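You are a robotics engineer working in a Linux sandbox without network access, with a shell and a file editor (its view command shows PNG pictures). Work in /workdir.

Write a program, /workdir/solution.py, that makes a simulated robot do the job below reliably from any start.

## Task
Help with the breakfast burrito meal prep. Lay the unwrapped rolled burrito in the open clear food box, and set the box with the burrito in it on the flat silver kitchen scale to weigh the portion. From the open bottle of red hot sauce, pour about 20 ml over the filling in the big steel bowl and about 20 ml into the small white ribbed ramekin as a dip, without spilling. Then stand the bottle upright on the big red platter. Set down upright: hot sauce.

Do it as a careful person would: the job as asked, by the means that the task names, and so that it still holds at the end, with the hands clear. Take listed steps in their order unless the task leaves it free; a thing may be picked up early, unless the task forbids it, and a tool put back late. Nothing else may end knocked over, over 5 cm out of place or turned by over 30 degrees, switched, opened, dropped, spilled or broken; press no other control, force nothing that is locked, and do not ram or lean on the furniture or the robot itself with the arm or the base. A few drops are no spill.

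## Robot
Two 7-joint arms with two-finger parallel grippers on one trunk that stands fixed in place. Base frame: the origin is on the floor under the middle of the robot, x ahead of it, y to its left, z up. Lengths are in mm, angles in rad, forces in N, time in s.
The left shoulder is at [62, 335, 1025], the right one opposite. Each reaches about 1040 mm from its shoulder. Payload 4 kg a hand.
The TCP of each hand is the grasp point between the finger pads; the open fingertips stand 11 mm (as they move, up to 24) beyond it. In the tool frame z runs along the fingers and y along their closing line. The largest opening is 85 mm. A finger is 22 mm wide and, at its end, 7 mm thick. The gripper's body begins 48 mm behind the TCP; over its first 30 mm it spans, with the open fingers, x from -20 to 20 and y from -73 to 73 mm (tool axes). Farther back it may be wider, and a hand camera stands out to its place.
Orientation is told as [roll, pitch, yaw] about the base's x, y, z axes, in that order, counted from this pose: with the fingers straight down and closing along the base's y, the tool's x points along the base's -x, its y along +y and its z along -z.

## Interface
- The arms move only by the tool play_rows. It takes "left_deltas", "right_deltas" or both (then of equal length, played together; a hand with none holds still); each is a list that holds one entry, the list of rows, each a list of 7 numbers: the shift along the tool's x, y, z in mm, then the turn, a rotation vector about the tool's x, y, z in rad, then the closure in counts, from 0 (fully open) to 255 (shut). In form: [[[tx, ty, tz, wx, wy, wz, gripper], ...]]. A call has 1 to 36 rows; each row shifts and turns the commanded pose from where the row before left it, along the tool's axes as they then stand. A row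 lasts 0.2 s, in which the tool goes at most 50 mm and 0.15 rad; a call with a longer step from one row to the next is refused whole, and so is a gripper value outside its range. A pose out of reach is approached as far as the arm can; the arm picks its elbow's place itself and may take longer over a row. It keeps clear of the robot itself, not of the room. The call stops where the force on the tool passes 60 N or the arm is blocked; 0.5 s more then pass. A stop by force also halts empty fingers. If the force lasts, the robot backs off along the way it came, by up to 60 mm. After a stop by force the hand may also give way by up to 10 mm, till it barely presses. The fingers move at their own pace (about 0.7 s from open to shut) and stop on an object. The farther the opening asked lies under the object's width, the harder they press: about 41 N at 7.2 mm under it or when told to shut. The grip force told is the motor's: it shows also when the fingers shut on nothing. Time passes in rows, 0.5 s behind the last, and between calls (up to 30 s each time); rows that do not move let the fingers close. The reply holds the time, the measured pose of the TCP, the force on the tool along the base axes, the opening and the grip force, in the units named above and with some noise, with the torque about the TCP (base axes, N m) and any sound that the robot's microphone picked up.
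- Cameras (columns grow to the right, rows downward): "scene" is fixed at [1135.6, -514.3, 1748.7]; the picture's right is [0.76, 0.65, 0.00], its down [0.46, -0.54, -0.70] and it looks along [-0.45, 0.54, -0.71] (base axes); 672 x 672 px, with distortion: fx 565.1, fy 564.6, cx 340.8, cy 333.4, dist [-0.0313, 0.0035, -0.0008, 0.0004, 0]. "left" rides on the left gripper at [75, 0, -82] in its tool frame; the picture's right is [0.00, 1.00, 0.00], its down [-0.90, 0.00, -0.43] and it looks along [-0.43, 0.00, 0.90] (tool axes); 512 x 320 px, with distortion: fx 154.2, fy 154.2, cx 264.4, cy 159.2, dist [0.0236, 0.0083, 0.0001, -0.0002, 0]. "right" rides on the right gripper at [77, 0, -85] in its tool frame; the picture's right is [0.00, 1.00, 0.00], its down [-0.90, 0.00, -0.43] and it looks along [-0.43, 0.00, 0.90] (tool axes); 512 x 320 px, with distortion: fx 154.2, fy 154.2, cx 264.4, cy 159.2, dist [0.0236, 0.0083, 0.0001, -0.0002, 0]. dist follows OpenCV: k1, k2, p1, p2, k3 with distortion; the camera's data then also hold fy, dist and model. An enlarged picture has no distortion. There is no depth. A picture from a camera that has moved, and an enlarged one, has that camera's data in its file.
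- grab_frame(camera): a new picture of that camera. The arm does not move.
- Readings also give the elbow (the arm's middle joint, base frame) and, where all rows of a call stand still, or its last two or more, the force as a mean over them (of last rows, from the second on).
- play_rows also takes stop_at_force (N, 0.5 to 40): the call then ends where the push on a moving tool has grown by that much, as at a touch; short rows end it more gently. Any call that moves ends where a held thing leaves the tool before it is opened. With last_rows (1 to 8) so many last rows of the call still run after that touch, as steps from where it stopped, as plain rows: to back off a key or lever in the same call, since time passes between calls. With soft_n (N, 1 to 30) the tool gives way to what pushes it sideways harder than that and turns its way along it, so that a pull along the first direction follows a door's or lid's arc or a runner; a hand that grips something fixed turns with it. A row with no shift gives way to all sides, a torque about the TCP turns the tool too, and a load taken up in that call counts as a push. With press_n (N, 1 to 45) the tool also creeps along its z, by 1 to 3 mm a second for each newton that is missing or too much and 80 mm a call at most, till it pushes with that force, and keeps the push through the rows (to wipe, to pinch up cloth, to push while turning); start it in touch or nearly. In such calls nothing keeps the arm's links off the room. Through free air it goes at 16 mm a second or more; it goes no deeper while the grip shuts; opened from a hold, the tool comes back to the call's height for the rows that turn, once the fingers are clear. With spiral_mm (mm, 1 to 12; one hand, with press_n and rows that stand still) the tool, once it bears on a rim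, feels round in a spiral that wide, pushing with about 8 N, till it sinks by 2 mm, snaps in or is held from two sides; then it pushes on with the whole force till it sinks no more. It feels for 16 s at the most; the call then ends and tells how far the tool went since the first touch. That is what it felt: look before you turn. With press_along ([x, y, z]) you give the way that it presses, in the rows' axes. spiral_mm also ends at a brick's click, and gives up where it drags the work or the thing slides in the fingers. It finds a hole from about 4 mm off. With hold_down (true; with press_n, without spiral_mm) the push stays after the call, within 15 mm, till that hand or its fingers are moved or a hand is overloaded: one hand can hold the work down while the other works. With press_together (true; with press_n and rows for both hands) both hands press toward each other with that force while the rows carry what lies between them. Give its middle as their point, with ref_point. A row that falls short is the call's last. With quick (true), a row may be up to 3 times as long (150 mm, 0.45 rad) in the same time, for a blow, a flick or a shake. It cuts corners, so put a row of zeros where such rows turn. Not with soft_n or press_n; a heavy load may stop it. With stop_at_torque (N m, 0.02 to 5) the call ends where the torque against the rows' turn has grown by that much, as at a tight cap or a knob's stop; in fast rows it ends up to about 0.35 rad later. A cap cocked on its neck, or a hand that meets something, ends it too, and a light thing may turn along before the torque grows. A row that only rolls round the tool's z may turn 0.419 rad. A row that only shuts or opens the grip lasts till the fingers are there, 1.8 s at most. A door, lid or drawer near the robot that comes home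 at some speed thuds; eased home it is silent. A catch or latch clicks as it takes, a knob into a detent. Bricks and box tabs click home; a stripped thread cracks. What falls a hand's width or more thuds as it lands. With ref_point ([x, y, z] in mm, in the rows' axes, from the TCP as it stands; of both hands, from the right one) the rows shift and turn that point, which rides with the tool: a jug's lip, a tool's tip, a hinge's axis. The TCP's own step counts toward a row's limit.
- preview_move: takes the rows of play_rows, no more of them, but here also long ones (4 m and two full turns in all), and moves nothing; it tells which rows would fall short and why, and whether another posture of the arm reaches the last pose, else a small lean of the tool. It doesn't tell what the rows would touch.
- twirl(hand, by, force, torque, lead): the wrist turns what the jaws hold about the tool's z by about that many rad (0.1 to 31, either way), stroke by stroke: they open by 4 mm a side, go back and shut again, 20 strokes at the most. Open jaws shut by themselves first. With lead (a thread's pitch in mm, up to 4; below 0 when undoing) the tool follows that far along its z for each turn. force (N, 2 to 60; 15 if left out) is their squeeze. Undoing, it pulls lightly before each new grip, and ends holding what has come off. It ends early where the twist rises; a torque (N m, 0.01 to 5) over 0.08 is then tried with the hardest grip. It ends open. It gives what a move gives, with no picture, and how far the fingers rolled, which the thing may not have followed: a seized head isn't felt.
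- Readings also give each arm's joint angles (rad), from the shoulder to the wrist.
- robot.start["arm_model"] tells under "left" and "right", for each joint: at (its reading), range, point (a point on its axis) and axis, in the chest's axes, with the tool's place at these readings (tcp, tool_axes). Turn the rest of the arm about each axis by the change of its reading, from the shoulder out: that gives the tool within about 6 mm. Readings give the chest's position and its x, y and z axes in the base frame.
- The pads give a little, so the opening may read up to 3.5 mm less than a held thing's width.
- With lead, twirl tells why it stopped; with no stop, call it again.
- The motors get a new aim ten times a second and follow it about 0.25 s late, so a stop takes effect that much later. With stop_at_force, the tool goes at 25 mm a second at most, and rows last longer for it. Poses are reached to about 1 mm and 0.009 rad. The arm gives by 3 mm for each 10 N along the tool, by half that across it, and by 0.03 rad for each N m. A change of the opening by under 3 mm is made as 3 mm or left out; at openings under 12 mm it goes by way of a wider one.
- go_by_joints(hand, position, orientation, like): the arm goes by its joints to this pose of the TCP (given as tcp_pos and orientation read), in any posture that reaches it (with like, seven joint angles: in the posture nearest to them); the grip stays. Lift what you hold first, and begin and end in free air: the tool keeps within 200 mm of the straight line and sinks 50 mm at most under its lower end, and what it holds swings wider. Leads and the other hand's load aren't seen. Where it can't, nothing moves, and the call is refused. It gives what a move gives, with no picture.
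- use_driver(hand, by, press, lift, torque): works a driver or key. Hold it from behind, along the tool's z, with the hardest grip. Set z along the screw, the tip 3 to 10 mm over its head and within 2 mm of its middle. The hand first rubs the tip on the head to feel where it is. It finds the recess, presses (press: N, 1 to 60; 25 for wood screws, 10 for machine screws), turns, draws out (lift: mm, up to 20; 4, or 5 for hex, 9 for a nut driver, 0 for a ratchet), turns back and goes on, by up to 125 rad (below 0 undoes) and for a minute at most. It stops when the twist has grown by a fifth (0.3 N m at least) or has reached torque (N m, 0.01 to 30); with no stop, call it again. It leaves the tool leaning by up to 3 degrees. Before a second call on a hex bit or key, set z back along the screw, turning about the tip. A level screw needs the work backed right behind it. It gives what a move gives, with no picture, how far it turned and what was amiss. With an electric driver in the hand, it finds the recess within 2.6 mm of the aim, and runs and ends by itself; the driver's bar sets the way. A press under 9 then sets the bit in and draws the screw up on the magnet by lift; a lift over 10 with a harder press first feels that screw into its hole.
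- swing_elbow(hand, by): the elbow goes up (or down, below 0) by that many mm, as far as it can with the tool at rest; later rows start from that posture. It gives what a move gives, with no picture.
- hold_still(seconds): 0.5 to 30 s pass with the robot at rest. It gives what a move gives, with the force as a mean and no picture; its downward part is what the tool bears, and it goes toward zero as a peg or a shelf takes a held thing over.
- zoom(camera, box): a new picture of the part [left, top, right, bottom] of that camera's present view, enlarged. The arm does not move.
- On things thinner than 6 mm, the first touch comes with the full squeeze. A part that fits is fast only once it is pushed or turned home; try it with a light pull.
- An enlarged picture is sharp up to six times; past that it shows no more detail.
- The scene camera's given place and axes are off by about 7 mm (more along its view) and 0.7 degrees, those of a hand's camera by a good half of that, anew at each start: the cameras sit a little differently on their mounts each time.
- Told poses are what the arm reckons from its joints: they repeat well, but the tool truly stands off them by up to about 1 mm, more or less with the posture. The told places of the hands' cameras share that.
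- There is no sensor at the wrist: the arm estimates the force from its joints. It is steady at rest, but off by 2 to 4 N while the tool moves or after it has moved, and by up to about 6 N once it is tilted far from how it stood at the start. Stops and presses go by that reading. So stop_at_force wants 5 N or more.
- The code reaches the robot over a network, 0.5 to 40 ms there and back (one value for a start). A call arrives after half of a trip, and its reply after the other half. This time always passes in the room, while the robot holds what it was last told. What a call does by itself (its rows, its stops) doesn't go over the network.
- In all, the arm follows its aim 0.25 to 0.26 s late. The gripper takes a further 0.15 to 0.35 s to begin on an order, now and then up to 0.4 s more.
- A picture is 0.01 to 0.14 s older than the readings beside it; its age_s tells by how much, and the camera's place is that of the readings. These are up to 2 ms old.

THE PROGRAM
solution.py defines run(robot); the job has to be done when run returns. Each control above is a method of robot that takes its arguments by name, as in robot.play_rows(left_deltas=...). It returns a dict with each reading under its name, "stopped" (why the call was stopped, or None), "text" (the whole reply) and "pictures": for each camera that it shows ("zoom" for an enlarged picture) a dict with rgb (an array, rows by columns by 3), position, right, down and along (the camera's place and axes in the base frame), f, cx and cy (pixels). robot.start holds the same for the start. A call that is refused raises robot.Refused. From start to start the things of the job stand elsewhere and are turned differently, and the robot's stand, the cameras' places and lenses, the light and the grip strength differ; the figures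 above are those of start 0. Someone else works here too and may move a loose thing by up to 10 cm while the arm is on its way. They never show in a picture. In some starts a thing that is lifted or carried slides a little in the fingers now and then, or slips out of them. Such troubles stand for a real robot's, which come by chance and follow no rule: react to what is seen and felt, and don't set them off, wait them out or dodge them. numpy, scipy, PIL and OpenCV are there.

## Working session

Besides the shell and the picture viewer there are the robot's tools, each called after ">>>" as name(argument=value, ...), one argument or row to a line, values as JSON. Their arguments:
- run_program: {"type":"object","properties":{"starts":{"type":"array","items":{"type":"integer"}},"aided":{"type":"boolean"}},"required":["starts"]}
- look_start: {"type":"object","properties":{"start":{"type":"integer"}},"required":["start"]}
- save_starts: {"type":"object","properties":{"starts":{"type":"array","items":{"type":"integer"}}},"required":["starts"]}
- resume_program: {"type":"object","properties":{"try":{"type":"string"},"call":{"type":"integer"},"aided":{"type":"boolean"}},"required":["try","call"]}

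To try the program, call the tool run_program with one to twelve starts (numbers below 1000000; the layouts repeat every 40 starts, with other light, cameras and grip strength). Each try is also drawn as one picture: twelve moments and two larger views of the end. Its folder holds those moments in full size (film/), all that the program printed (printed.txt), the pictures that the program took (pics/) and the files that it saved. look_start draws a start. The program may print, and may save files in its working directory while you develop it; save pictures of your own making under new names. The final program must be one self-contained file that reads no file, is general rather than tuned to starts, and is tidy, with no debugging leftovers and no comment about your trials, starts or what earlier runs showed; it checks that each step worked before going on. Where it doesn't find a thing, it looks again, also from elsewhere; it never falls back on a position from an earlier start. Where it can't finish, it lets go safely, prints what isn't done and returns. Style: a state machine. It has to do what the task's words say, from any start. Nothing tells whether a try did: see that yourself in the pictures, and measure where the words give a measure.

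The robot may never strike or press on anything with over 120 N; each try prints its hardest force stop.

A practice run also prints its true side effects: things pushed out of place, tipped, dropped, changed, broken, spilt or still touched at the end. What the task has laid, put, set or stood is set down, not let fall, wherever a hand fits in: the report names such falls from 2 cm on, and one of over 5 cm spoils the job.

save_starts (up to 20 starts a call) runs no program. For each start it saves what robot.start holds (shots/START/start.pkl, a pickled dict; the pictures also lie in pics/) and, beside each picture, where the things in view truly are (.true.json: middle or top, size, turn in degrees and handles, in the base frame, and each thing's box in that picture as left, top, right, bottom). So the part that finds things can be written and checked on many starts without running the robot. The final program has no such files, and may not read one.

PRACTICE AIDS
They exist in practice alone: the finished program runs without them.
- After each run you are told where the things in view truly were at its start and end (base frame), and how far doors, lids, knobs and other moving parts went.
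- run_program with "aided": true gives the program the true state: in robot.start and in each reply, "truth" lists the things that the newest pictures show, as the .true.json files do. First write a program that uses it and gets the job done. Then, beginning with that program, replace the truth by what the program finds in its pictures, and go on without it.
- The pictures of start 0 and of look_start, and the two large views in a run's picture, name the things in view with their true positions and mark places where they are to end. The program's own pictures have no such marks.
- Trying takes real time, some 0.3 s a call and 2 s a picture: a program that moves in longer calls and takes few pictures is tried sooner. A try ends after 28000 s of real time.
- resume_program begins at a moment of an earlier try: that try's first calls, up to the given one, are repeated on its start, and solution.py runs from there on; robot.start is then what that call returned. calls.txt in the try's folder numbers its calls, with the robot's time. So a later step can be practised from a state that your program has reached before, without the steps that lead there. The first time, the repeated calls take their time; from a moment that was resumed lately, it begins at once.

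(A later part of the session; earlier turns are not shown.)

```bash
cd /workdir; wc -l src/*.py; cat src/d_job.py
```

```text
  338 src/a_base.py
  381 src/b_vision.py
  267 src/c_plan.py
  625 src/d_job.py
 1611 total


# --------------------------------------------------------------------- the job

class State(Enum):
    SURVEY = auto()
    CHOOSE = auto()
    TAKE_BOX = auto()
    STAGE_BOX = auto()
    TAKE_BURRITO = auto()
    LAY_BURRITO = auto()
    WEIGH_BOX = auto()
    TAKE_BOTTLE = auto()
    POUR = auto()
    STAND_BOTTLE = auto()
    INSPECT = auto()
    RECOVER = auto()
    FINISH = auto()


GOALS = {
    "boxed": "lay the burrito in the box",
    "weighed": "set the box on the scale",
    "bowl": "pour sauce over the filling",
    "ramekin": "pour sauce into the ramekin",
    "stood": "stand the bottle on the platter",
}
MOST_TROUBLES, MOST_VISITS = 20, 16
FREE_AIR = COUNTER + 290
VESSEL_PLAY = {"bowl": 30, "ramekin": 12}      # how far each may be from where the pour is aimed
OVERVIEWS = [[(-110, -280), (-110, 280)], [(60, -200), (60, 200), (-200, 0)]]   # ahead and left of the platter


class Job:
    def __init__(self, robot):
        self.link = Link(robot)
        self.arms = [Arm(self.link, side) for side in SIDES]
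        self.mounts = {arm: (self.link.picture(arm.side), arm.pose) for arm in self.arms}
        self.mount_errors = {arm: mount_error(View(picture), pose) for arm, (picture, pose) in self.mounts.items()}
        self.arm = self.arms[0]         # the one that works
        self.resting = set()
        self.layout = Layout()
        self.leads = {}                 # for each thing, other places where it may be
        self.load = None
        self.seat = None                # how the bottle was last seen to sit: the grip's height, the collar's sides
        self.tried = []                 # tool axes of the grasps that have come to nothing since the last good one
        self.reached = set()            # goals, and "staged" once the box stands by the burrito
        self.to_keep = {}               # for each vessel, the ml to stay in the bottle after its portion
        self.unclear = []               # tool axes of the pours in which the sauce could not be made out

    def run(self):
        state, visits = State.SURVEY, Counter()
        while state is not State.FINISH:
            visits[state] += 1
            if state not in (State.CHOOSE, State.RECOVER) and visits[state] > MOST_VISITS:
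                break
            try:
                state = getattr(self, state.name.lower())()
            except Trouble as trouble:
                print(f"{state.name}: {trouble}")
                state = State.RECOVER if visits[State.RECOVER] < MOST_TROUBLES else State.FINISH
        self.finish()

    # ---- moving

    def use(self, arm):
        """Work with this arm, the other being out of its way."""
        for other in self.arms:
            if other is not arm and other not in self.resting:
                self.travel(rest_pose(other), other)
                self.resting.add(other)
        self.resting.discard(arm)
        self.arm = arm

    def nearer_arm(self, point):
        return min(self.arms, key=lambda arm: flat_distance(arm.shoulder, point) - 350 * (arm is self.arm))

    def best_arm(self, plan, what):
        """The arm and the option that a plan rates best, the working arm being preferred."""
        return cheapest(((cost + 1.5 * (arm is not self.arm), (arm, option))
                         for arm in self.arms for cost, option in plan(arm)), what)

    def travel(self, goal, arm=None):
        """Take the empty hand to a pose, over whatever stands between."""
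        arm = arm or self.arm
        way = route(arm, goal, hand_balls(FULL_OPENING), self.layout.posts(floor=COUNTER + 70), 30)
        now, then = np.array(arm.reading("joint angles")), arm.joints(goal)
        plain = now[5] * then[5] > 0 and abs(now[6] - then[6]) < 2.8 and not arm.wound_up()
        if plain and arm.can_follow(way):
            with suppress(FellShort):
                arm.glide(*way)
                if not arm.wound_up():
                    return
        start, end = (arm.within_reach(Pose(at_height(pose.p, max(pose.p[2], FREE_AIR)), pose.R))
                      for pose in (arm.aim, goal))
        if start.p[2] > arm.aim.p[2] + 5:
            with suppress(FellShort):
                arm.glide(start)
        try:
            arm.swing(end)
        except Trouble:
            arm.swing(rest_pose(arm))
            arm.swing(end)
        if np.linalg.norm(end.p - goal.p) > 1:
            arm.glide(goal)

    def carry(self, goal, slack=0.0):
        """Take the load to a pose, low over whatever stands between; it may hang lower than thought by the slack."""
        balls = self.load.slid(-slack).balls(self.arm.reading("width"))
        self.arm.glide(*route(self.arm, goal, balls, self.layout.posts(floor=COUNTER + 12), 14), step=25, turn=0.08)
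        self.check_hold()

    def holding(self):
        width, force = self.arm.reading("width"), self.arm.reading("gripper_force")
        least, most = {"box": (3, 16), "burrito": (24, 50), "bottle": (15, 49)}[self.load.name]
        return least < width < most and force > 1.5

    def check_hold(self):
        if not self.holding():
            raise Trouble(f"the {self.load.name} is not in the fingers")

    def lift(self, name, height):
        """Raise the thing that the fingers have closed on."""
        self.load = Load(name, self.arm.aim, self.layout.pop(name))
        self.check_hold()
        self.arm.glide(self.arm.aim.moved(UP * height), step=8)
        self.check_hold()
        self.tried = []

    def lower(self, place, slack=14.0):
        """Bring the load down on a place, till it is felt to stand; it may hang lower than thought by the slack."""
        pose = self.load.pose_for(place)
        if self.arm.aim.p[2] > pose.p[2] + slack:
            self.arm.glide(pose.moved(UP * slack), step=10)
        if self.arm.feel(pose.moved(UP * -1.5), step=3) > slack + 2:
            raise Trouble(f"something is under the {self.load.name}")

    def release(self, place, opening, retreat):
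        self.layout[self.load.name], self.load = place, None
        self.arm.grip(opening)
        self.arm.glide(*retreat(self.arm.aim), step=15)

    # ---- seeing

    def hand_view(self, points):
        """What the working hand's camera shows round the points."""
        arm, (picture, pose) = self.arm, self.mounts[self.arm]
        view = View(self.link.picture(arm.side, Camera(picture, (pose, arm.pose)).box_round(points)))
        view.position += arm.pose.R @ self.mount_errors[arm]
        view.hide_gripper(arm.pose, arm.reading("width"))
        if self.load and self.load.name == "burrito":
            ring = self.load.source.at(oblong(np.add(BURRITO_SIZE, 10), 15, 10)[0])
            view.hide(arm.pose.at(self.load.grasp.local(np.vstack([ring + UP * 10, ring + UP * BURRITO_HEIGHT]))))
        return view

    def survey_from(self, spots):
        """Look down from spots round the platter, and note where each thing seems to be."""
        views = [View(self.link.picture("scene"))]
        self.note_leads("platter", views + [View(picture) for picture, _ in self.mounts.values()])
        platter = self.leads["platter"][0].p
        for spot in spots:
            point = Place(platter, bearing(platter)).at([*spot, 0])
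            self.use(min(self.arms, key=lambda arm: flat_distance(arm.shoulder, point)))
            self.travel(overview_pose(self.arm, point))
            ahead = Place(point, self.arm.azimuth_of(point))
            views.append(self.hand_view(ahead.at([(x, y, 0) for x in (-100, 650) for y in (-330, 330)])))
        return views

    def note_leads(self, name, views):
        grid = Grid(np.array([600, 0, COUNTER]) if name == "platter" else self.layout["platter"].p, 160, 4.0)
        finds = [candidates(view, name, grid, lambda points: self.layout.is_free(name, points)) for view in views]
        self.leads[name] = [self.layout.settled(name, place) for place in ranked(finds)]

    def sight(self, name, guess=None, radius=120):
        """Look for the thing near a guess or its known place, from where the hand is; tell if it is there."""
        place = guess or self.layout[name]
        reach = radius + max(abs(x) + size for x, size, _ in FOOTPRINTS[name][:3])
        top = max(height for _, _, height in FOOTPRINTS[name])
        view = self.hand_view(np.vstack([place.p + oblong((2 * reach,) * 2, reach, 60)[0] + UP * z for z in (0, top)]))
        score, found = fit(view, name, place, radius)
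        if self.layout.settled(name, found).p[2] != place.p[2]:
            score, found = fit(view, name, self.layout.settled(name, found), 20)
        expected = guess is None and flat_distance(found.p, place.p) < 15
        if score < MODELS[name].enough * (0.7 if expected else 1):
            return False
        if name == "bowl":
            found = Place(found.p, place.yaw if self.load else spoon_bearing(view, found))
        self.layout[name] = found
        return True

    def burrito_in_box(self):
        return self.sight("burrito", self.layout["box"], 30) and self.layout.boxed()

    def guesses(self, name):
        """Places at which to look for the thing, each with a side from which to look."""
        if name in self.layout:
            place = self.layout[name]
            yield from ((place, rad(swerve)) for swerve in (0, 45, -45))
        for spots in OVERVIEWS:
            self.note_leads(name, self.survey_from(spots))
            yield from ((place, 0) for place in self.leads[name][:3])

    def locate(self, name):
        """Find the thing from close by, with an empty hand."""
        for guess, swerve in self.guesses(name):
            self.use(self.nearer_arm(guess.p))
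            self.arm.set_opening(FULL_OPENING)
            self.travel(look_pose(self.arm, guess.p, swerve))
            if self.sight(name, guess):
                return
        raise Trouble(f"the {name} was not found")

    def stays(self, name, distance=15.0, turn=rad(8)):
        """Look at the thing again; tell if it is still about where it was seen."""
        before = self.layout[name]
        if not self.sight(name):
            raise Trouble(f"the {name} is no longer in sight")
        after, period = self.layout[name], MODELS[name].period
        if flat_distance(before.p, after.p) > distance or (period and abs(after.yaw - before.yaw) > turn):
            return False
        if self.load:       # it hides a part of the thing, so the earlier look was the better one
            self.layout[name] = before
        return True

    def approach(self, name, plan, opening, hover):
        """Bring a hand before the thing, following it if it is moved; give the pose that grips it."""
        def fresh(arm):
            for cost, grasp in plan(arm):
                yield cost + count_alike(grasp.R, self.tried, 0.3), grasp

        for _ in range(4):
            before = self.layout[name]
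            arm, grasp = self.best_arm(fresh, f"grip the {name}")
            self.tried.append(grasp.R)
            self.use(arm)
            arm.set_opening(opening)
            self.travel(hover(grasp))
            if self.stays(name):
                return grasp.carrying(before, self.layout[name])
            self.tried.pop()
        raise Trouble(f"the {name} does not stay in its place")

    def edge_to(self, name, goal, early=5.0):
        """Go slowly to a pose near the thing; come back from a touch that is too early."""
        start = self.arm.aim
        if self.arm.feel(goal) > early:
            self.arm.glide(start, step=15)
            raise Trouble(f"the hand met something on the way to the {name}")

    def close_in(self, name, grasp, early=5.0):
        self.arm.glide(grasp.back(45), step=15)
        self.edge_to(name, grasp, early)

    # ---- the states

    def survey(self):
        views = self.survey_from(OVERVIEWS[0])
        for name in NAMES:
            self.note_leads(name, views)
            self.layout[name] = self.leads[name][0]
        self.layout["bowl"] = Place(self.layout["bowl"].p, spoon_bearing(
            min(views, key=lambda view: np.linalg.norm(view.position - self.layout["bowl"].p)), self.layout["bowl"]))
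        return State.CHOOSE

    def choose(self):
        if len(self.layout) < len(NAMES):
            return State.SURVEY
        if "boxed" not in self.reached:
            return State.TAKE_BURRITO if "staged" in self.reached else State.TAKE_BOX
        if "weighed" not in self.reached:
            return State.TAKE_BOX
        if self.vessels() or "stood" not in self.reached:
            return State.TAKE_BOTTLE
        return State.INSPECT

    def vessels(self):
        return [vessel for vessel in ("bowl", "ramekin") if vessel not in self.reached]

    def take_box(self):
        loaded = "boxed" in self.reached
        for name in ("scale", "box") if loaded else ("burrito", "platter", "box"):
            self.locate(name)
        if loaded and not self.burrito_in_box():
            self.reached.discard("boxed")
            raise Trouble("the burrito is not in the box")
        pinch = self.approach("box", lambda arm: plan_box_pinch(arm, self.layout, loaded),
                              LOADED_OPENING if loaded else BOX_OPENING, lambda pose: pose.back(75).moved(UP * 15))
        self.close_in("box", pinch)
        self.arm.grip(0)
        self.lift("box", 25)
        return State.WEIGH_BOX if loaded else State.STAGE_BOX

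    def set_box(self, place, opening):
        self.lower(place, slack=31)
        self.release(place, opening, lambda pose: [pose.back(75).moved(UP * 15)])
        if not self.stays("box", 25, rad(15)):
            raise Trouble("the box is not where it was set down")

    def stage_box(self):
        place = cheapest(plan_stage(self.arm, self.layout, self.load), "set the box by the burrito")
        self.carry(self.load.pose_for(place).moved(UP * 36))
        self.set_box(place, BOX_OPENING)
        self.reached.add("staged")
        return State.CHOOSE

    def take_burrito(self):
        for name in ("box", "burrito"):
            self.locate(name)
        if self.layout.boxed():
            self.reached.add("boxed")
            return State.CHOOSE
        grasp = self.approach("burrito", lambda arm: plan_burrito_grasp(arm, self.layout),
                              BURRITO_OPENING, lambda pose: pose.back(80))
        self.close_in("burrito", grasp, early=10)
        for width in (44.4, 38.0, 34.8, 31.6):
            self.arm.grip(width)
            if width < 40 and self.arm.reading("gripper_force") > 3:
                break
        self.lift("burrito", 30)
        return State.LAY_BURRITO

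    def lay_burrito(self):
        for _ in range(4):
            box = self.layout["box"]
            pose = cheapest(((self.arm.strain(pose) + np.linalg.norm(turn_between(self.arm.aim.R, pose.R)), pose)
                             for pose in laying_poses(self.load.grasp, box)), "reach into the box")
            self.carry(pose.moved(UP * 66 - 45 * heading(bearing(pose.R[:, 2]))))
            if self.stays("box", 9):
                break
        else:
            raise Trouble("the box does not stay in its place")
        self.arm.glide(pose.moved(UP * 66), pose.moved(UP * 53), step=15)
        if self.arm.feel(pose, force=6) > 10:
            self.arm.glide(pose.moved(UP * 66), step=10)
            raise Trouble("the burrito met something on its way into the box")
        self.layout["burrito"], self.load = box, None
        self.draw_out(pose)
        if not (self.sight("box") and self.burrito_in_box()):
            raise Trouble("the burrito is not seen in the box")
        self.reached.add("boxed")
        return State.CHOOSE

    def draw_out(self, pose):
        """Let the burrito go and leave the box, whose walls catch fingers that open too early."""
        for opening in (44.4, 43.2, 42.0):
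            self.arm.grip(opening)
            for rise, width in ((28, 50), (42, 58)):
                self.arm.glide(pose.moved(UP * rise), step=10)
                self.arm.grip(width)
            if self.arm.reading("width") > 54:
                self.arm.glide(pose.moved(UP * 110), step=15)
                return
            self.arm.glide(pose, step=10)
            self.arm.grip(38)
        self.arm.grip(41.2)
        raise Trouble("the fingers do not come free of the box")

    def weigh_box(self):
        self.layout.pop("burrito", None)
        for _ in range(4):
            place = cheapest(plan_weighing(self.arm, self.layout, self.load), "reach the scale")
            self.carry(self.load.pose_for(place).moved(UP * 30))
            if self.stays("scale"):
                break
        else:
            raise Trouble("the scale does not stay in its place")
        self.layout["burrito"] = place
        self.set_box(place, LOADED_OPENING)
        self.reached.add("weighed")
        return State.CHOOSE

    def take_bottle(self):
        for name in (*self.vessels()[::-1], "bottle"):
            self.locate(name)
        pours = {arm: [min((cost for cost, _ in plan_pour(arm, self.layout, vessel)), default=np.inf)
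                       for vessel in self.vessels()] for arm in self.arms}

        def plan(arm):
            later = sum(pours[arm][:1]) + min(6, sum(pours[arm][1:]))
            for cost, grasp in plan_bottle_grasp(arm, self.layout, self.layout["bottle"].p):
                yield cost + later, grasp

        grasp = self.approach("bottle", plan, FULL_OPENING, lambda pose: pose.back(75).moved(UP * 110))
        source = self.layout["bottle"]
        self.edge_to("bottle", grasp.back(70))
        if not self.stays("bottle", 20):
            raise Trouble("the bottle is no longer before the fingers")
        self.layout["bottle"] = source
        self.close_in("bottle", grasp)
        self.arm.grip(0)
        self.reached.discard("stood")
        self.lift("bottle", 20)
        self.watch_bottle()
        return State.POUR if self.vessels() else State.STAND_BOTTLE

    def bottle_axis(self):
        return self.arm.pose.R @ (self.load.point(1) - self.load.point(0))

    def tilt(self):
        return np.degrees(np.arccos(self.bottle_axis()[2]))

    def watch_bottle(self):
        """See that the bottle still sits well in the fingers; tell how far short of the collar the sauce ends."""
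        self.check_hold()
        pose, axis = self.arm.pose, self.bottle_axis()
        collar = pose.at(self.load.point(COLLAR_HEIGHT))
        corners = [collar + up * axis + aside * pose.R[:, 1] for up in (-66, 25) for aside in (-25, 25)]
        neck = Neck(self.hand_view(np.array(corners)), collar, axis)
        if not neck.found:
            raise Trouble("the bottle's neck is not in sight")
        height, sides = self.load.grasp.p[2] - self.load.source.p[2] - neck.slide, neck.collar_sides()
        self.seat = np.array([height, *sides])
        if abs(neck.slide) > 3:
            self.load = self.load.slid(neck.slide)
        if abs(height - BOTTLE_GRIP) > 9 or (self.vessels() and sum(sides) < 1.8 * COLLAR_RADIUS):
            raise Trouble("the bottle has slid in the fingers")
        return neck.sauce_gap()

    def sits_as_at(self, seat):
        """Whether the bottle has not slid or swung since, even by the little that is enough to change its tilt."""
        self.watch_bottle()
        slide, *growth = self.seat - seat
        return abs(slide) < 1.6 and max(min(growth), -max(growth)) < 0.9

    def reach_vessel(self, vessel):
        """Bring the bottle, half tipped, over the vessel; give the way to pour, or None if there is none."""
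        for _ in range(4):
            balls, posts = self.load.balls(2 * BOTTLE_RADIUS), self.layout.posts(floor=COUNTER + 12)
            options = [(cost + 2 * count_alike(pour.axes(90), self.unclear, 0.4), pour)
                       for cost, pour in plan_pour(self.arm, self.layout, vessel, self.load)]
            for _, pour in sorted(options, key=itemgetter(0))[:40]:
                way = pour.way(self.arm, self.load, (0, 15, 30, 45, 60, 75, 90, 99))
                lead = route(self.arm, way[0], balls, posts, 14)
                if self.arm.can_follow(lead + way[1:]):
                    break
            else:
                return None
            self.arm.glide(*lead, *way[1:4], step=25, turn=0.08)
            self.watch_bottle()
            if self.stays(vessel, VESSEL_PLAY[vessel]):
                return pour
            self.arm.glide(*way[2::-1], step=25, turn=0.08)
        raise Trouble(f"the {vessel} does not stay in its place")

    def tip(self, pour, *tilts):
        """Tip the bottle through the tilts; if the call is broken off, go on from where it got to."""
        try:
            self.arm.glide(*pour.way(self.arm, self.load, tilts), step=25, turn=0.07)
        except Refusal:
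            low, high = sorted((self.tilt(), tilts[-1]))
            rest = [tilt for tilt in tilts if low <= tilt <= high]
            self.arm.glide(*pour.way(self.arm, self.load, rest), step=25, turn=0.07)

    def gauge(self, pour, asked, steepest):
        """Tip the bottle on from a tilt till the sauce creeps into its neck; give the ml in it, if that is seen."""
        last_gap, last_tilt, step = np.inf, None, (steepest - asked) / 5
        while asked < steepest:
            self.tip(pour, asked)
            gap, tilt = self.watch_bottle(), self.tilt()
            hidden = gap > 52 and tilt > 79
            # Red that comes all at once is something behind the glass.
            sudden = last_gap > 34 and gap <= np.interp(last_gap, (34, 38), (TONGUE_GAP, 29))
            if hidden or sudden:
                break
            if gap <= TONGUE_GAP:
                tilt = np.interp(TONGUE_GAP, (max(gap, 12), last_gap), (tilt, last_tilt))
                return np.interp(tilt, TONGUE_TILT, TONGUE_ML)
            last_gap, last_tilt = gap, tilt
            step = min(max(step, 0.9), np.interp(gap, (31, 35, 39, 43, 48), (0.45, 0.7, 1.3, 2.2, 4)))
            asked += step
        return None

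    def content(self, pour):
        """The ml in the bottle, or None if it has to be gauged from elsewhere.

        What an earlier pour has left is only a guide, since the bottle may lean differently in the fingers by now.
        """
        self.tip(pour, 60, 72)
        if not self.to_keep:
            return self.gauge(pour, 72, 96)
        left = min(self.to_keep.values())
        expected = tongue_tilt(left) + 72 - self.tilt()
        gauged = self.gauge(pour, expected - 4.5, expected + 3.2)
        if gauged is None:
            return left if len(self.unclear) > 1 else None
        return gauged + np.clip((left - gauged) / 3, -1.5, 1.5)

    def hold_tilt(self, pour, asked, tilt):
        """Tip the bottle on to a measured tilt, the last of it in small steps; hold it till it has stopped running."""
        for _ in range(14):
            short = tilt - self.tilt()
            if short < 0.22:
                break
            asked += max(0.2, short - 0.9)
            self.tip(pour, asked)
        self.link.wait(9)

    def sauce_has_sunk(self, pour, brim):
        """Whether the sauce, once it has drained from the neck, stays out of it at the tilt that filled it before."""
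        for _ in range(3):
            self.tip(pour, 70)
            self.link.wait(3)
            self.tip(pour, brim)
            if self.watch_bottle() > 30:
                return True
        return False

    def sauce_in_ramekin(self):
        points = Grid(self.layout["ramekin"].p + UP * 10, 30, 1.0).points()
        rgb, seen = self.hand_view(points.reshape(-1, 3)).sample(points)
        return (red_map(rgb, 1.0) * seen).sum() > 0.3 * seen.sum()

    def pour(self):
        vessel = self.vessels()[0]
        pour = self.reach_vessel(vessel)
        if pour is None:
            return State.STAND_BOTTLE
        try:
            self.give_portion(pour, vessel)
        finally:
            if self.holding():
                self.tip(pour, *[tilt for tilt in (75, 60, 45, 30, 15) if tilt < self.tilt()], 0)
        return State.POUR if self.vessels() else State.STAND_BOTTLE

    def measure_out(self, pour, vessel):
        """Settle what is to stay in the bottle, and tip it to the brim; tell if nothing has got in the way of that."""
        content = self.content(pour)
        if content is None:
            self.unclear.append(pour.axes(90))
            return False
        seat = self.seat
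        self.tip(pour, 72, 60, 45)
        self.watch_bottle()
        if not self.stays(vessel, VESSEL_PLAY[vessel]):
            return False
        self.tip(pour, 60, 72, tongue_tilt(content))
        if not self.sits_as_at(seat):
            return False
        self.to_keep[vessel], self.unclear = content - PORTION, []
        return True

    def give_portion(self, pour, vessel):
        """Pour down to what is to stay in the bottle, so that a second go only makes up what the first has left out."""
        if vessel in self.to_keep:
            self.tip(pour, 60, 72, tongue_tilt(self.to_keep[vessel] + PORTION))
            self.watch_bottle()
        elif not self.measure_out(pour, vessel):
            return
        content, seat = self.to_keep[vessel] + PORTION, self.seat
        brim = tongue_tilt(content)
        self.hold_tilt(pour, brim, keeping_tilt(self.to_keep[vessel]))
        if not self.sits_as_at(seat):
            raise Trouble(f"the bottle has slid over the {vessel}, so the portion may be short")
        left = np.interp(self.tilt(), KEPT_TILT, KEPT_ML)
        if content - left < 0.8 * PORTION:
            raise Trouble(f"the bottle did not tip far enough over the {vessel}")
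        if not (self.sauce_in_ramekin() if vessel == "ramekin" else self.sauce_has_sunk(pour, brim)):
            self.to_keep, self.unclear = {}, [pour.axes(90)]
            raise Trouble(f"no sauce is seen to have run into the {vessel}")
        print(f"Poured about {content - left:.0f} ml into the {vessel}.")
        self.to_keep[vessel] = left
        self.reached.add(vessel)

    def stand_bottle(self):
        foot = at_height(self.layout["platter"].p, PLATTER_FLOOR)
        turn = bearing(self.arm.aim.R[:, 2])
        grasp = cheapest(((cost + 0.5 * wrap(bearing(pose.R[:, 2]) - turn) ** 2, pose)
                          for cost, pose in plan_bottle_grasp(self.arm, self.layout, foot)), "reach the platter")
        place = Place(foot, bearing(grasp.R[:, 2]) - bearing(self.load.grasp.R[:, 2]) + self.load.source.yaw)
        self.carry(self.load.pose_for(place).moved(UP * 40))
        self.watch_bottle()
        self.lower(place)
        self.release(Place(foot), FULL_OPENING, lambda pose: [pose.back(75), pose.back(75).moved(UP * 110)])
        if not self.stays("bottle", 40):
            raise Trouble("the bottle does not stand where it was set down")
        self.reached.add("stood")
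        return State.CHOOSE

    def inspect(self):
        """See that all is still as it was left."""
        for name in ("bottle", "platter", "scale", "box"):
            self.locate(name)
        facts = {"boxed": self.burrito_in_box(),
                 "weighed": flat_distance(self.layout["box"].p, self.layout["scale"].p) < 45,
                 "stood": flat_distance(self.layout["bottle"].p, self.layout["platter"].p) < 90}
        self.reached -= {goal for goal, holds in facts.items() if not holds}
        return State.FINISH if all(facts.values()) else State.CHOOSE

    def recover(self):
        """Get the hand empty and clear, so that the step can be begun again."""
        self.let_go()
        return State.CHOOSE

    def let_go(self):
        """Put the load back where it was taken from, or draw away from where it has slipped to."""
        if self.load is None:
            return
        name, place, grasp = self.load.name, self.load.source, self.load.grasp
        if self.holding():
            by_the_neck = name == "bottle" and self.arm.reading("width") < 40
            slack = 115 if by_the_neck else {"box": 25, "burrito": 15, "bottle": 50}[name]
            if flat_distance(self.arm.aim.p, grasp.p) > 5:
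                self.carry(grasp.moved(UP * (slack + 10)), slack)
            self.lower(place, slack)
            opening = BURRITO_OPENING
        else:
            place = self.layout.settled(name, Place(self.arm.pose.at(self.load.point(0)), place.yaw))
            opening = BURRITO_SIZE[1]
        self.release(place, {"box": LOADED_OPENING, "burrito": opening, "bottle": FULL_OPENING}[name],
                     lambda pose: [pose.back(75)])
        if name == "box" and "burrito" not in self.layout:
            self.layout["burrito"] = place

    def finish(self):
        try:
            self.let_go()
            self.travel(rest_pose(self.arm))
        except Trouble as trouble:
            print(f"FINISH: {trouble}")
        left = [text for goal, text in GOALS.items() if goal not in self.reached]
        print("Not done: " + "; ".join(left) if left else "The job is done.")


def run(robot):
    Job(robot).run()
```

View /workdir/dev/tmp/m.png

```text
The path /workdir/dev/tmp/m.png does not exist. Please provide a valid path.
```

View /workdir/runs/037_start5009/film.png

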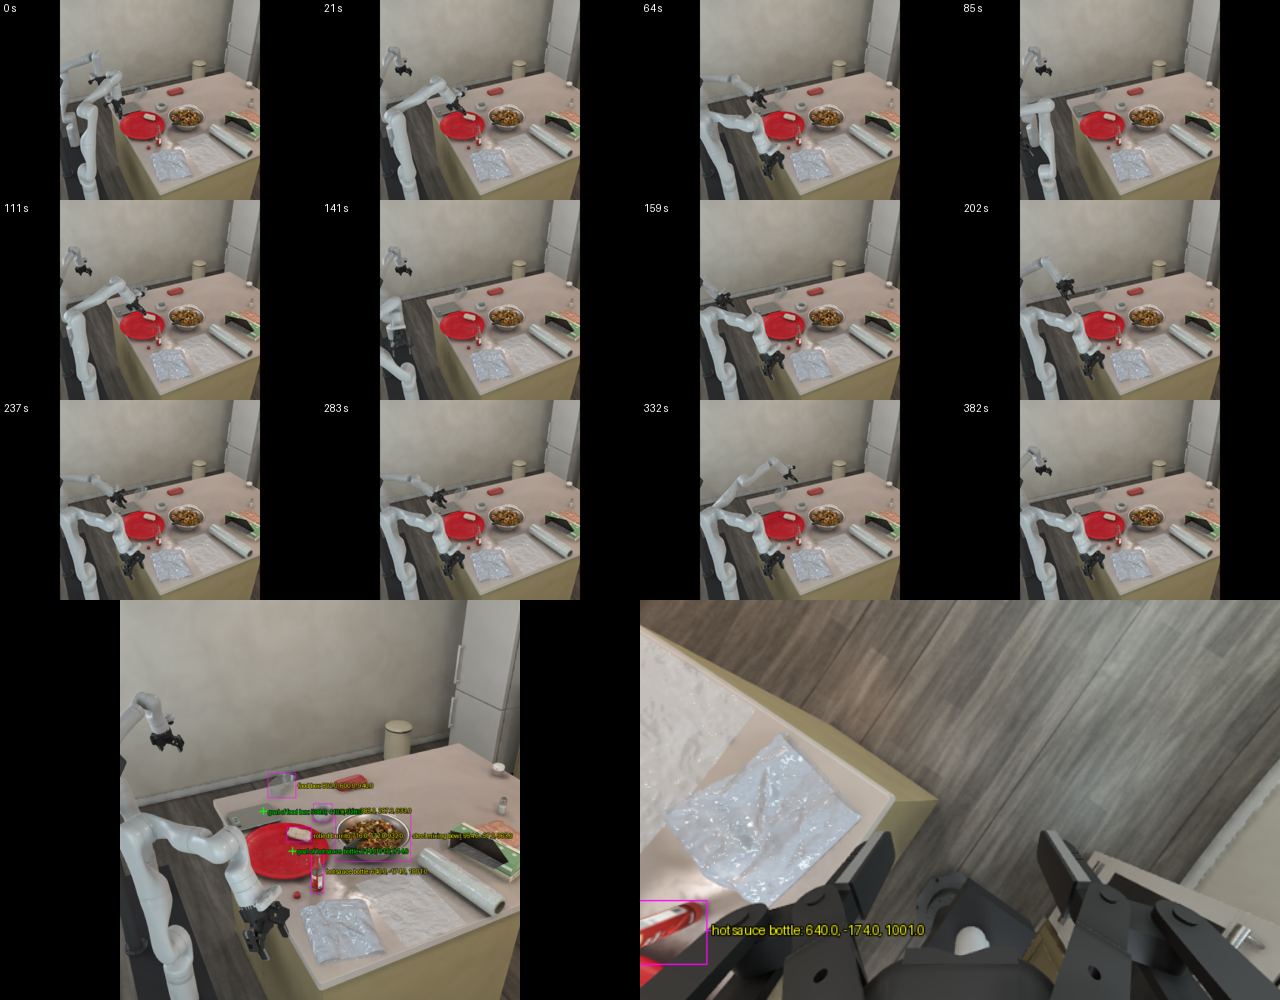

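```bash
cd /workdir; cat src/c_plan.py
```

```text
# -------------------------------------------------------------------- planning

BOX_OPENING, LOADED_OPENING, BURRITO_OPENING = 40.0, 28.0, 72.0
BOTTLE_PITCH, BOTTLE_GRIP = rad(15), 80.0
SAG = 0.11      # how far a held thing may hang down, for each mm from the grip
FOOTPRINTS = {  # upright posts that cover a thing: along its length, radius, height
    "platter": [(0, 205, PLATTER_RIM - COUNTER)],
    "bowl": [(0, BOWL_RADIUS + 3, BOWL_RIM - COUNTER)]
    + [(r, 18, spoon_height(r) - COUNTER) for r in np.linspace(120, SPOON_REACH - 15, 5)],
    "scale": [(x, 102, PAN - COUNTER + 3) for x in (-35, 35)],
    "ramekin": [(0, RAMEKIN_RADIUS, RAMEKIN_HEIGHT)],
    "burrito": [(x, 26, BURRITO_HEIGHT + 2) for x in (-28, 0, 28)],
    "bottle": [(0, BOTTLE_RADIUS, BOTTLE_HEIGHT)],
    "box": [(x, 49, BOX_HEIGHT) for x in (-38, 0, 38)],
}


def hand_balls(opening):
    fingers = [[0, side * (opening / 2 + y), z, radius]
               for side in (1, -1) for y, z, radius in ((4, 10, 11), (10, -20, 15))]
    return np.vstack([HAND_BALLS, fingers])


class Load(NamedTuple):
    """A thing in the hand: the grasp, and the place from which it was taken."""
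    name: str
    grasp: Pose
    source: Place

    def pose_for(self, place):
        return self.grasp.carrying(self.source, place)

    def point(self, height):
        """A point over the thing's foot, in tool axes."""
        return self.grasp.local(self.source.p + UP * height)

    def balls(self, opening):
        """Balls in tool axes that stand for the hand and the thing."""
        if self.name == "bottle":
            centres = np.outer((20, 50, 80, 110, 145, 170), UP)
            radii = np.where(centres[:, 2] < 115, BOTTLE_RADIUS, COLLAR_RADIUS + 2)
        else:
            centres = oblong(BOX_RIM if self.name == "box" else BURRITO_SIZE, 15, 30)[0]
            centres[:, 2] -= SAG * flat_distance(self.source.at(centres).T, self.grasp.p)
            radii = np.zeros(len(centres))
        return np.vstack([hand_balls(opening), np.c_[self.grasp.local(self.source.at(centres)), radii]])

    def slid(self, rise):
        """The load once it has slid up between the pads by that much."""
        return self._replace(grasp=self.grasp.moved(-rise * UP))


UPRIGHT_BOTTLE = Load("bottle", Pose(UP * BOTTLE_GRIP, tool_axes(0, BOTTLE_PITCH)), Place(np.zeros(3)))


class Layout(dict):
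    """The last seen place of each thing that stands somewhere."""

    def settled(self, name, place):
        """The place, at the height of what the thing would stand on there."""
        z = COUNTER
        if name in ("box", "burrito", "bottle"):
            for base, radius, top in (("platter", 180, PLATTER_FLOOR), ("scale", 90, PAN)):
                if base in self and flat_distance(place.p, self[base].p) < radius:
                    z = top
        return Place(at_height(place.p, z), place.yaw)

    def is_free(self, name, points):
        """Whether a thing that has not been handled yet could be at each of the points."""
        earlier = () if name == "burrito" else NAMES[:NAMES.index(name)]
        others = Layout({other: self[other] for other in earlier if other in self})
        free = np.ones(points.shape[:-1], bool)
        for x, y, radius, _ in others.posts()[1:]:
            free &= np.hypot(points[..., 0] - x, points[..., 1] - y) > radius + (20 if radius > 50 else 0)
        return free

    def boxed(self):
        """Whether the burrito lies in the box."""
        box = self["box"]
        along, across, _ = np.abs((self["burrito"].p - box.p) @ about(UP, box.yaw))
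        return along < 35 and across < 22 and abs(wrap(self["burrito"].yaw - box.yaw, np.pi)) < rad(30)

    def pan(self):
        return at_height(self["scale"].at([PAN_OFFSET, 0, 0]), PAN)

    def posts(self, without=(), floor=COUNTER):
        """What is in the way, as rows of x, y, radius and top."""
        posts = [[0, 0, 1e5, floor]]
        for name, place in self.items():
            if name not in without:
                posts += [[*place.at([x, 0, 0])[:2], radius, place.p[2] + height]
                          for x, radius, height in FOOTPRINTS[name]]
        return np.array(posts)

    def with_(self, **places):
        return Layout({**self, **places})


def clearance(pose, balls, posts):
    centres = pose.at(balls[:, :3])[:, None]
    beside = np.maximum(0, np.linalg.norm(centres[..., :2] - posts[:, :2], axis=-1) - posts[:, 2])
    return (np.hypot(beside, np.maximum(0, centres[..., 2] - posts[:, 3])) - balls[:, 3:]).min()


def hardship(arm, poses, balls, posts):
    """The cost of poses by how near they come to the arm's limits and to other things."""
    total = 0.0
    for pose in poses:
        total += arm.strain(pose)
        gap = clearance(pose, balls, posts) if total < np.inf else 0
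        if gap <= 0:
            return np.inf
        total += 3 * max(0, 1 - gap / 22) ** 2
    return total


def cheapest(options, what):
    """Of (cost, option) pairs, the option of least cost."""
    cost, option = min(options, key=itemgetter(0), default=(np.inf, None))
    if cost == np.inf:
        raise Trouble(f"found no way to {what}")
    return option


def route(arm, goal, balls, posts, margin):
    """The lowest way up, across and down to the goal that stays clear by the margin."""
    start = arm.aim
    for z in np.arange(max(start.p[2], goal.p[2]), 1400, 8):
        a, b = (arm.within_reach(Pose(at_height(pose.p, z), pose.R)) for pose in (start, goal))
        if all(clearance(a.toward(b, part), balls, posts) >= margin for part in np.linspace(0, 1, 25)):
            return [a, b, goal]
    raise Trouble("found no free way")


def look_pose(arm, point, swerve=0.0):
    """A pose whose camera looks steeply down on the point, past the fingers."""
    azimuth = arm.azimuth_of(point) + swerve
    axes = tool_axes(azimuth, rad(48))
    camera = at_height(point, max(point[2] + 270, 1250)) - 130 * heading(azimuth)
    return arm.within_reach(Pose(camera - axes @ CAMERA_MOUNT, axes))


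def overview_pose(arm, point):
    """A pose whose camera looks straight down from high over the point."""
    axes = tool_axes(arm.azimuth_of(point), rad(60))
    return arm.within_reach(Pose(at_height(point, COUNTER + 490) - axes @ CAMERA_MOUNT, axes))


def rest_pose(arm):
    azimuth = arm.sign * rad(55)
    return Pose(at_height(arm.shoulder + 400 * heading(azimuth), 1230), tool_axes(azimuth, rad(65)))


def box_pinches(box, walls, pitches):
    """Poses that pinch the middle of a wall at the rim, leaning with the wall."""
    for wall, way, pitch in product(walls, (1, -1), pitches):
        outward = box.yaw + wall * np.pi / 2
        axes = about(heading(outward + np.pi / 2), BOX_DRAFT) @ tool_axes(outward + way * np.pi / 2, rad(pitch))
        height = BOX_HEIGHT + np.interp(pitch, (50, 65), (-4, 2))
        yield pitch, Pose(box.p + heading(outward) * (BOX_RIM[wall % 2] / 2 - 4) + UP * height, axes)


def burrito_grasps(burrito):
    for way, pitch in product((0, np.pi), (72, 65, 58)):
        yield pitch, Pose(burrito.p + UP * 33, tool_axes(burrito.yaw + way, rad(pitch)))


def laying_poses(grasp, box):
    """The poses that hold the burrito as deep in the box as leaves the fingers room to open."""
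    depth = np.interp(np.degrees(np.arcsin(-grasp.R[2, 2])), (58, 72), (9, 11.5))
    for way in (0, np.pi):
        turn = about(UP, box.yaw + way - bearing(grasp.R[:, 2]))
        yield Pose(box.p + UP * (BOX_HEIGHT - depth), turn @ grasp.R)


def plan_box_pinch(arm, layout, loaded):
    posts = layout.posts(without=("box", "burrito") if loaded else ("box",))
    walls, pitches = ((1, 3), (78, 70, 62, 54)) if loaded else (range(4), (70, 60, 50, 42, 35))
    for pitch, pinch in box_pinches(layout["box"], walls, pitches):
        cost = hardship(arm, [pinch, pinch.moved(UP * 30)], hand_balls(BOX_OPENING), posts)
        yield cost + ((pitches[0] - pitch) / 25) ** 2, pinch


def plan_burrito_grasp(arm, layout):
    posts = layout.posts(without=("burrito", "platter"))
    for pitch, grasp in burrito_grasps(layout["burrito"]):
        cost = hardship(arm, [grasp], hand_balls(BURRITO_OPENING), posts) + ((72 - pitch) / 12) ** 2
        yield cost + min(arm.strain(pose) for pose in laying_poses(grasp, layout["box"])), grasp


def plan_stage(arm, layout, load):
    """Places for the box on the platter, from which the burrito is best laid into it."""
    middle, burrito = at_height(layout["platter"].p, PLATTER_FLOOR), layout["burrito"]
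    floor = oblong(BOX_FLOOR, 14, 20)[0]
    posts = layout.posts(without=("platter",))
    balls = load.balls(BOX_OPENING)
    away = bearing(middle - burrito.p)
    for distance, aside, yaw in product((20, 45, 70), (-0.7, 0, 0.7), rad(np.arange(0, 360, 15))):
        place = Place(middle + distance * heading(away + aside), yaw)
        overhang = np.linalg.norm(place.at(floor) - middle, axis=1).max() - PLATTER_FLAT
        pose = load.pose_for(place)
        cost = hardship(arm, [pose.moved(UP * 36)], balls, posts) if overhang < 0 else np.inf
        if cost < np.inf:
            cost += min(option[0] for option in plan_burrito_grasp(arm, layout.with_(box=place)))
            cost += 0.5 * wrap(bearing(pose.R[:, 2]) - arm.azimuth_of(middle)) ** 2
            yield cost + max(0, 1 + overhang / 30) ** 2, place


def plan_weighing(arm, layout, load):
    posts = layout.posts(without=("scale",))
    for quarter in range(4):
        place = Place(layout.pan(), layout["scale"].yaw + quarter * np.pi / 2)
        pose = load.pose_for(place)
        cost = hardship(arm, [pose], hand_balls(LOADED_OPENING), posts)
        yield cost + 0.5 * wrap(bearing(pose.R[:, 2]) - arm.azimuth_of(place.p)) ** 2, place


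def plan_bottle_grasp(arm, layout, foot):
    """Level grasps of the bottle at that place, with room to come in and to lift."""
    posts = layout.posts(without=("bottle",))
    for swerve in rad(np.arange(-90, 91, 10)):
        grasp = Pose(foot + UP * BOTTLE_GRIP, tool_axes(arm.azimuth_of(foot) + swerve, BOTTLE_PITCH))
        cost = hardship(arm, [grasp, grasp.back(40), grasp.back(75)], hand_balls(FULL_OPENING), posts)
        cost += hardship(arm, [grasp.moved(UP * rise) for rise in (30, 60)], hand_balls(2 * BOTTLE_RADIUS), posts)
        yield cost + 2 * swerve ** 2, grasp


class Pour(NamedTuple):
    """A way to tip the bottle so that its mouth comes down over a spot."""
    spot: np.ndarray
    azimuth: float      # of the fingers while the bottle is upright
    aside: float        # from that azimuth to the direction in which the bottle tips

    def axes(self, tilt):
        return about(heading(self.azimuth + self.aside + np.pi / 2), rad(tilt)) @ tool_axes(self.azimuth, BOTTLE_PITCH)

    def pose(self, tilt, load):
        axes, tilt, ahead = self.axes(tilt), rad(tilt), self.azimuth + self.aside
        short = 8 + (BOTTLE_HEIGHT - BOTTLE_GRIP) * (1 - np.sin(min(tilt, np.pi / 2)))
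        rise = (BOTTLE_HEIGHT - 25) * max(0, np.cos(tilt))
        return Pose(self.spot - short * heading(ahead) + rise * UP - axes @ load.point(BOTTLE_HEIGHT), axes)

    def way(self, arm, load, tilts):
        return [arm.within_reach(self.pose(tilt, load)) if tilt < 60 else self.pose(tilt, load) for tilt in tilts]


def pour_spots(layout, vessel):
    """Points over the vessel for the bottle's mouth, as (cost, point)."""
    place = layout[vessel]
    if vessel == "ramekin":
        return [(rise / 40, place.p + UP * (100 + rise)) for rise in (0, 20, 40, 70)]
    spots = [(radius, place.yaw + off) for radius in (50, 75) for off in rad(np.arange(45, 316, 22.5))]
    return [(rise / 40 + radius / 100, at_height(place.p + radius * heading(angle), BOWL_RIM + 65 + rise))
            for radius, angle in spots for rise in (0, 15, 35) if radius * abs(wrap(angle - place.yaw)) > 55]


def plan_pour(arm, layout, vessel, load=UPRIGHT_BOTTLE):
    balls = load.balls(2 * BOTTLE_RADIUS)
    posts = layout.posts(without=("bottle",), floor=COUNTER + 25)
    for (cost, spot), swerve, aside in product(pour_spots(layout, vessel), (-25, -10, 5, 20), (-75, -62, 62, 75)):
        pour = Pour(spot, arm.azimuth_of(spot) + rad(swerve) * np.sign(aside), rad(aside))
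        cost += hardship(arm, pour.way(arm, load, (97, 85)), balls, posts)
        if cost < np.inf:
            cost += hardship(arm, pour.way(arm, load, (65, 35, 0)), balls, posts) / 4
            yield cost + (swerve / 40) ** 2 + (75 - abs(aside)) / 30, pour
```

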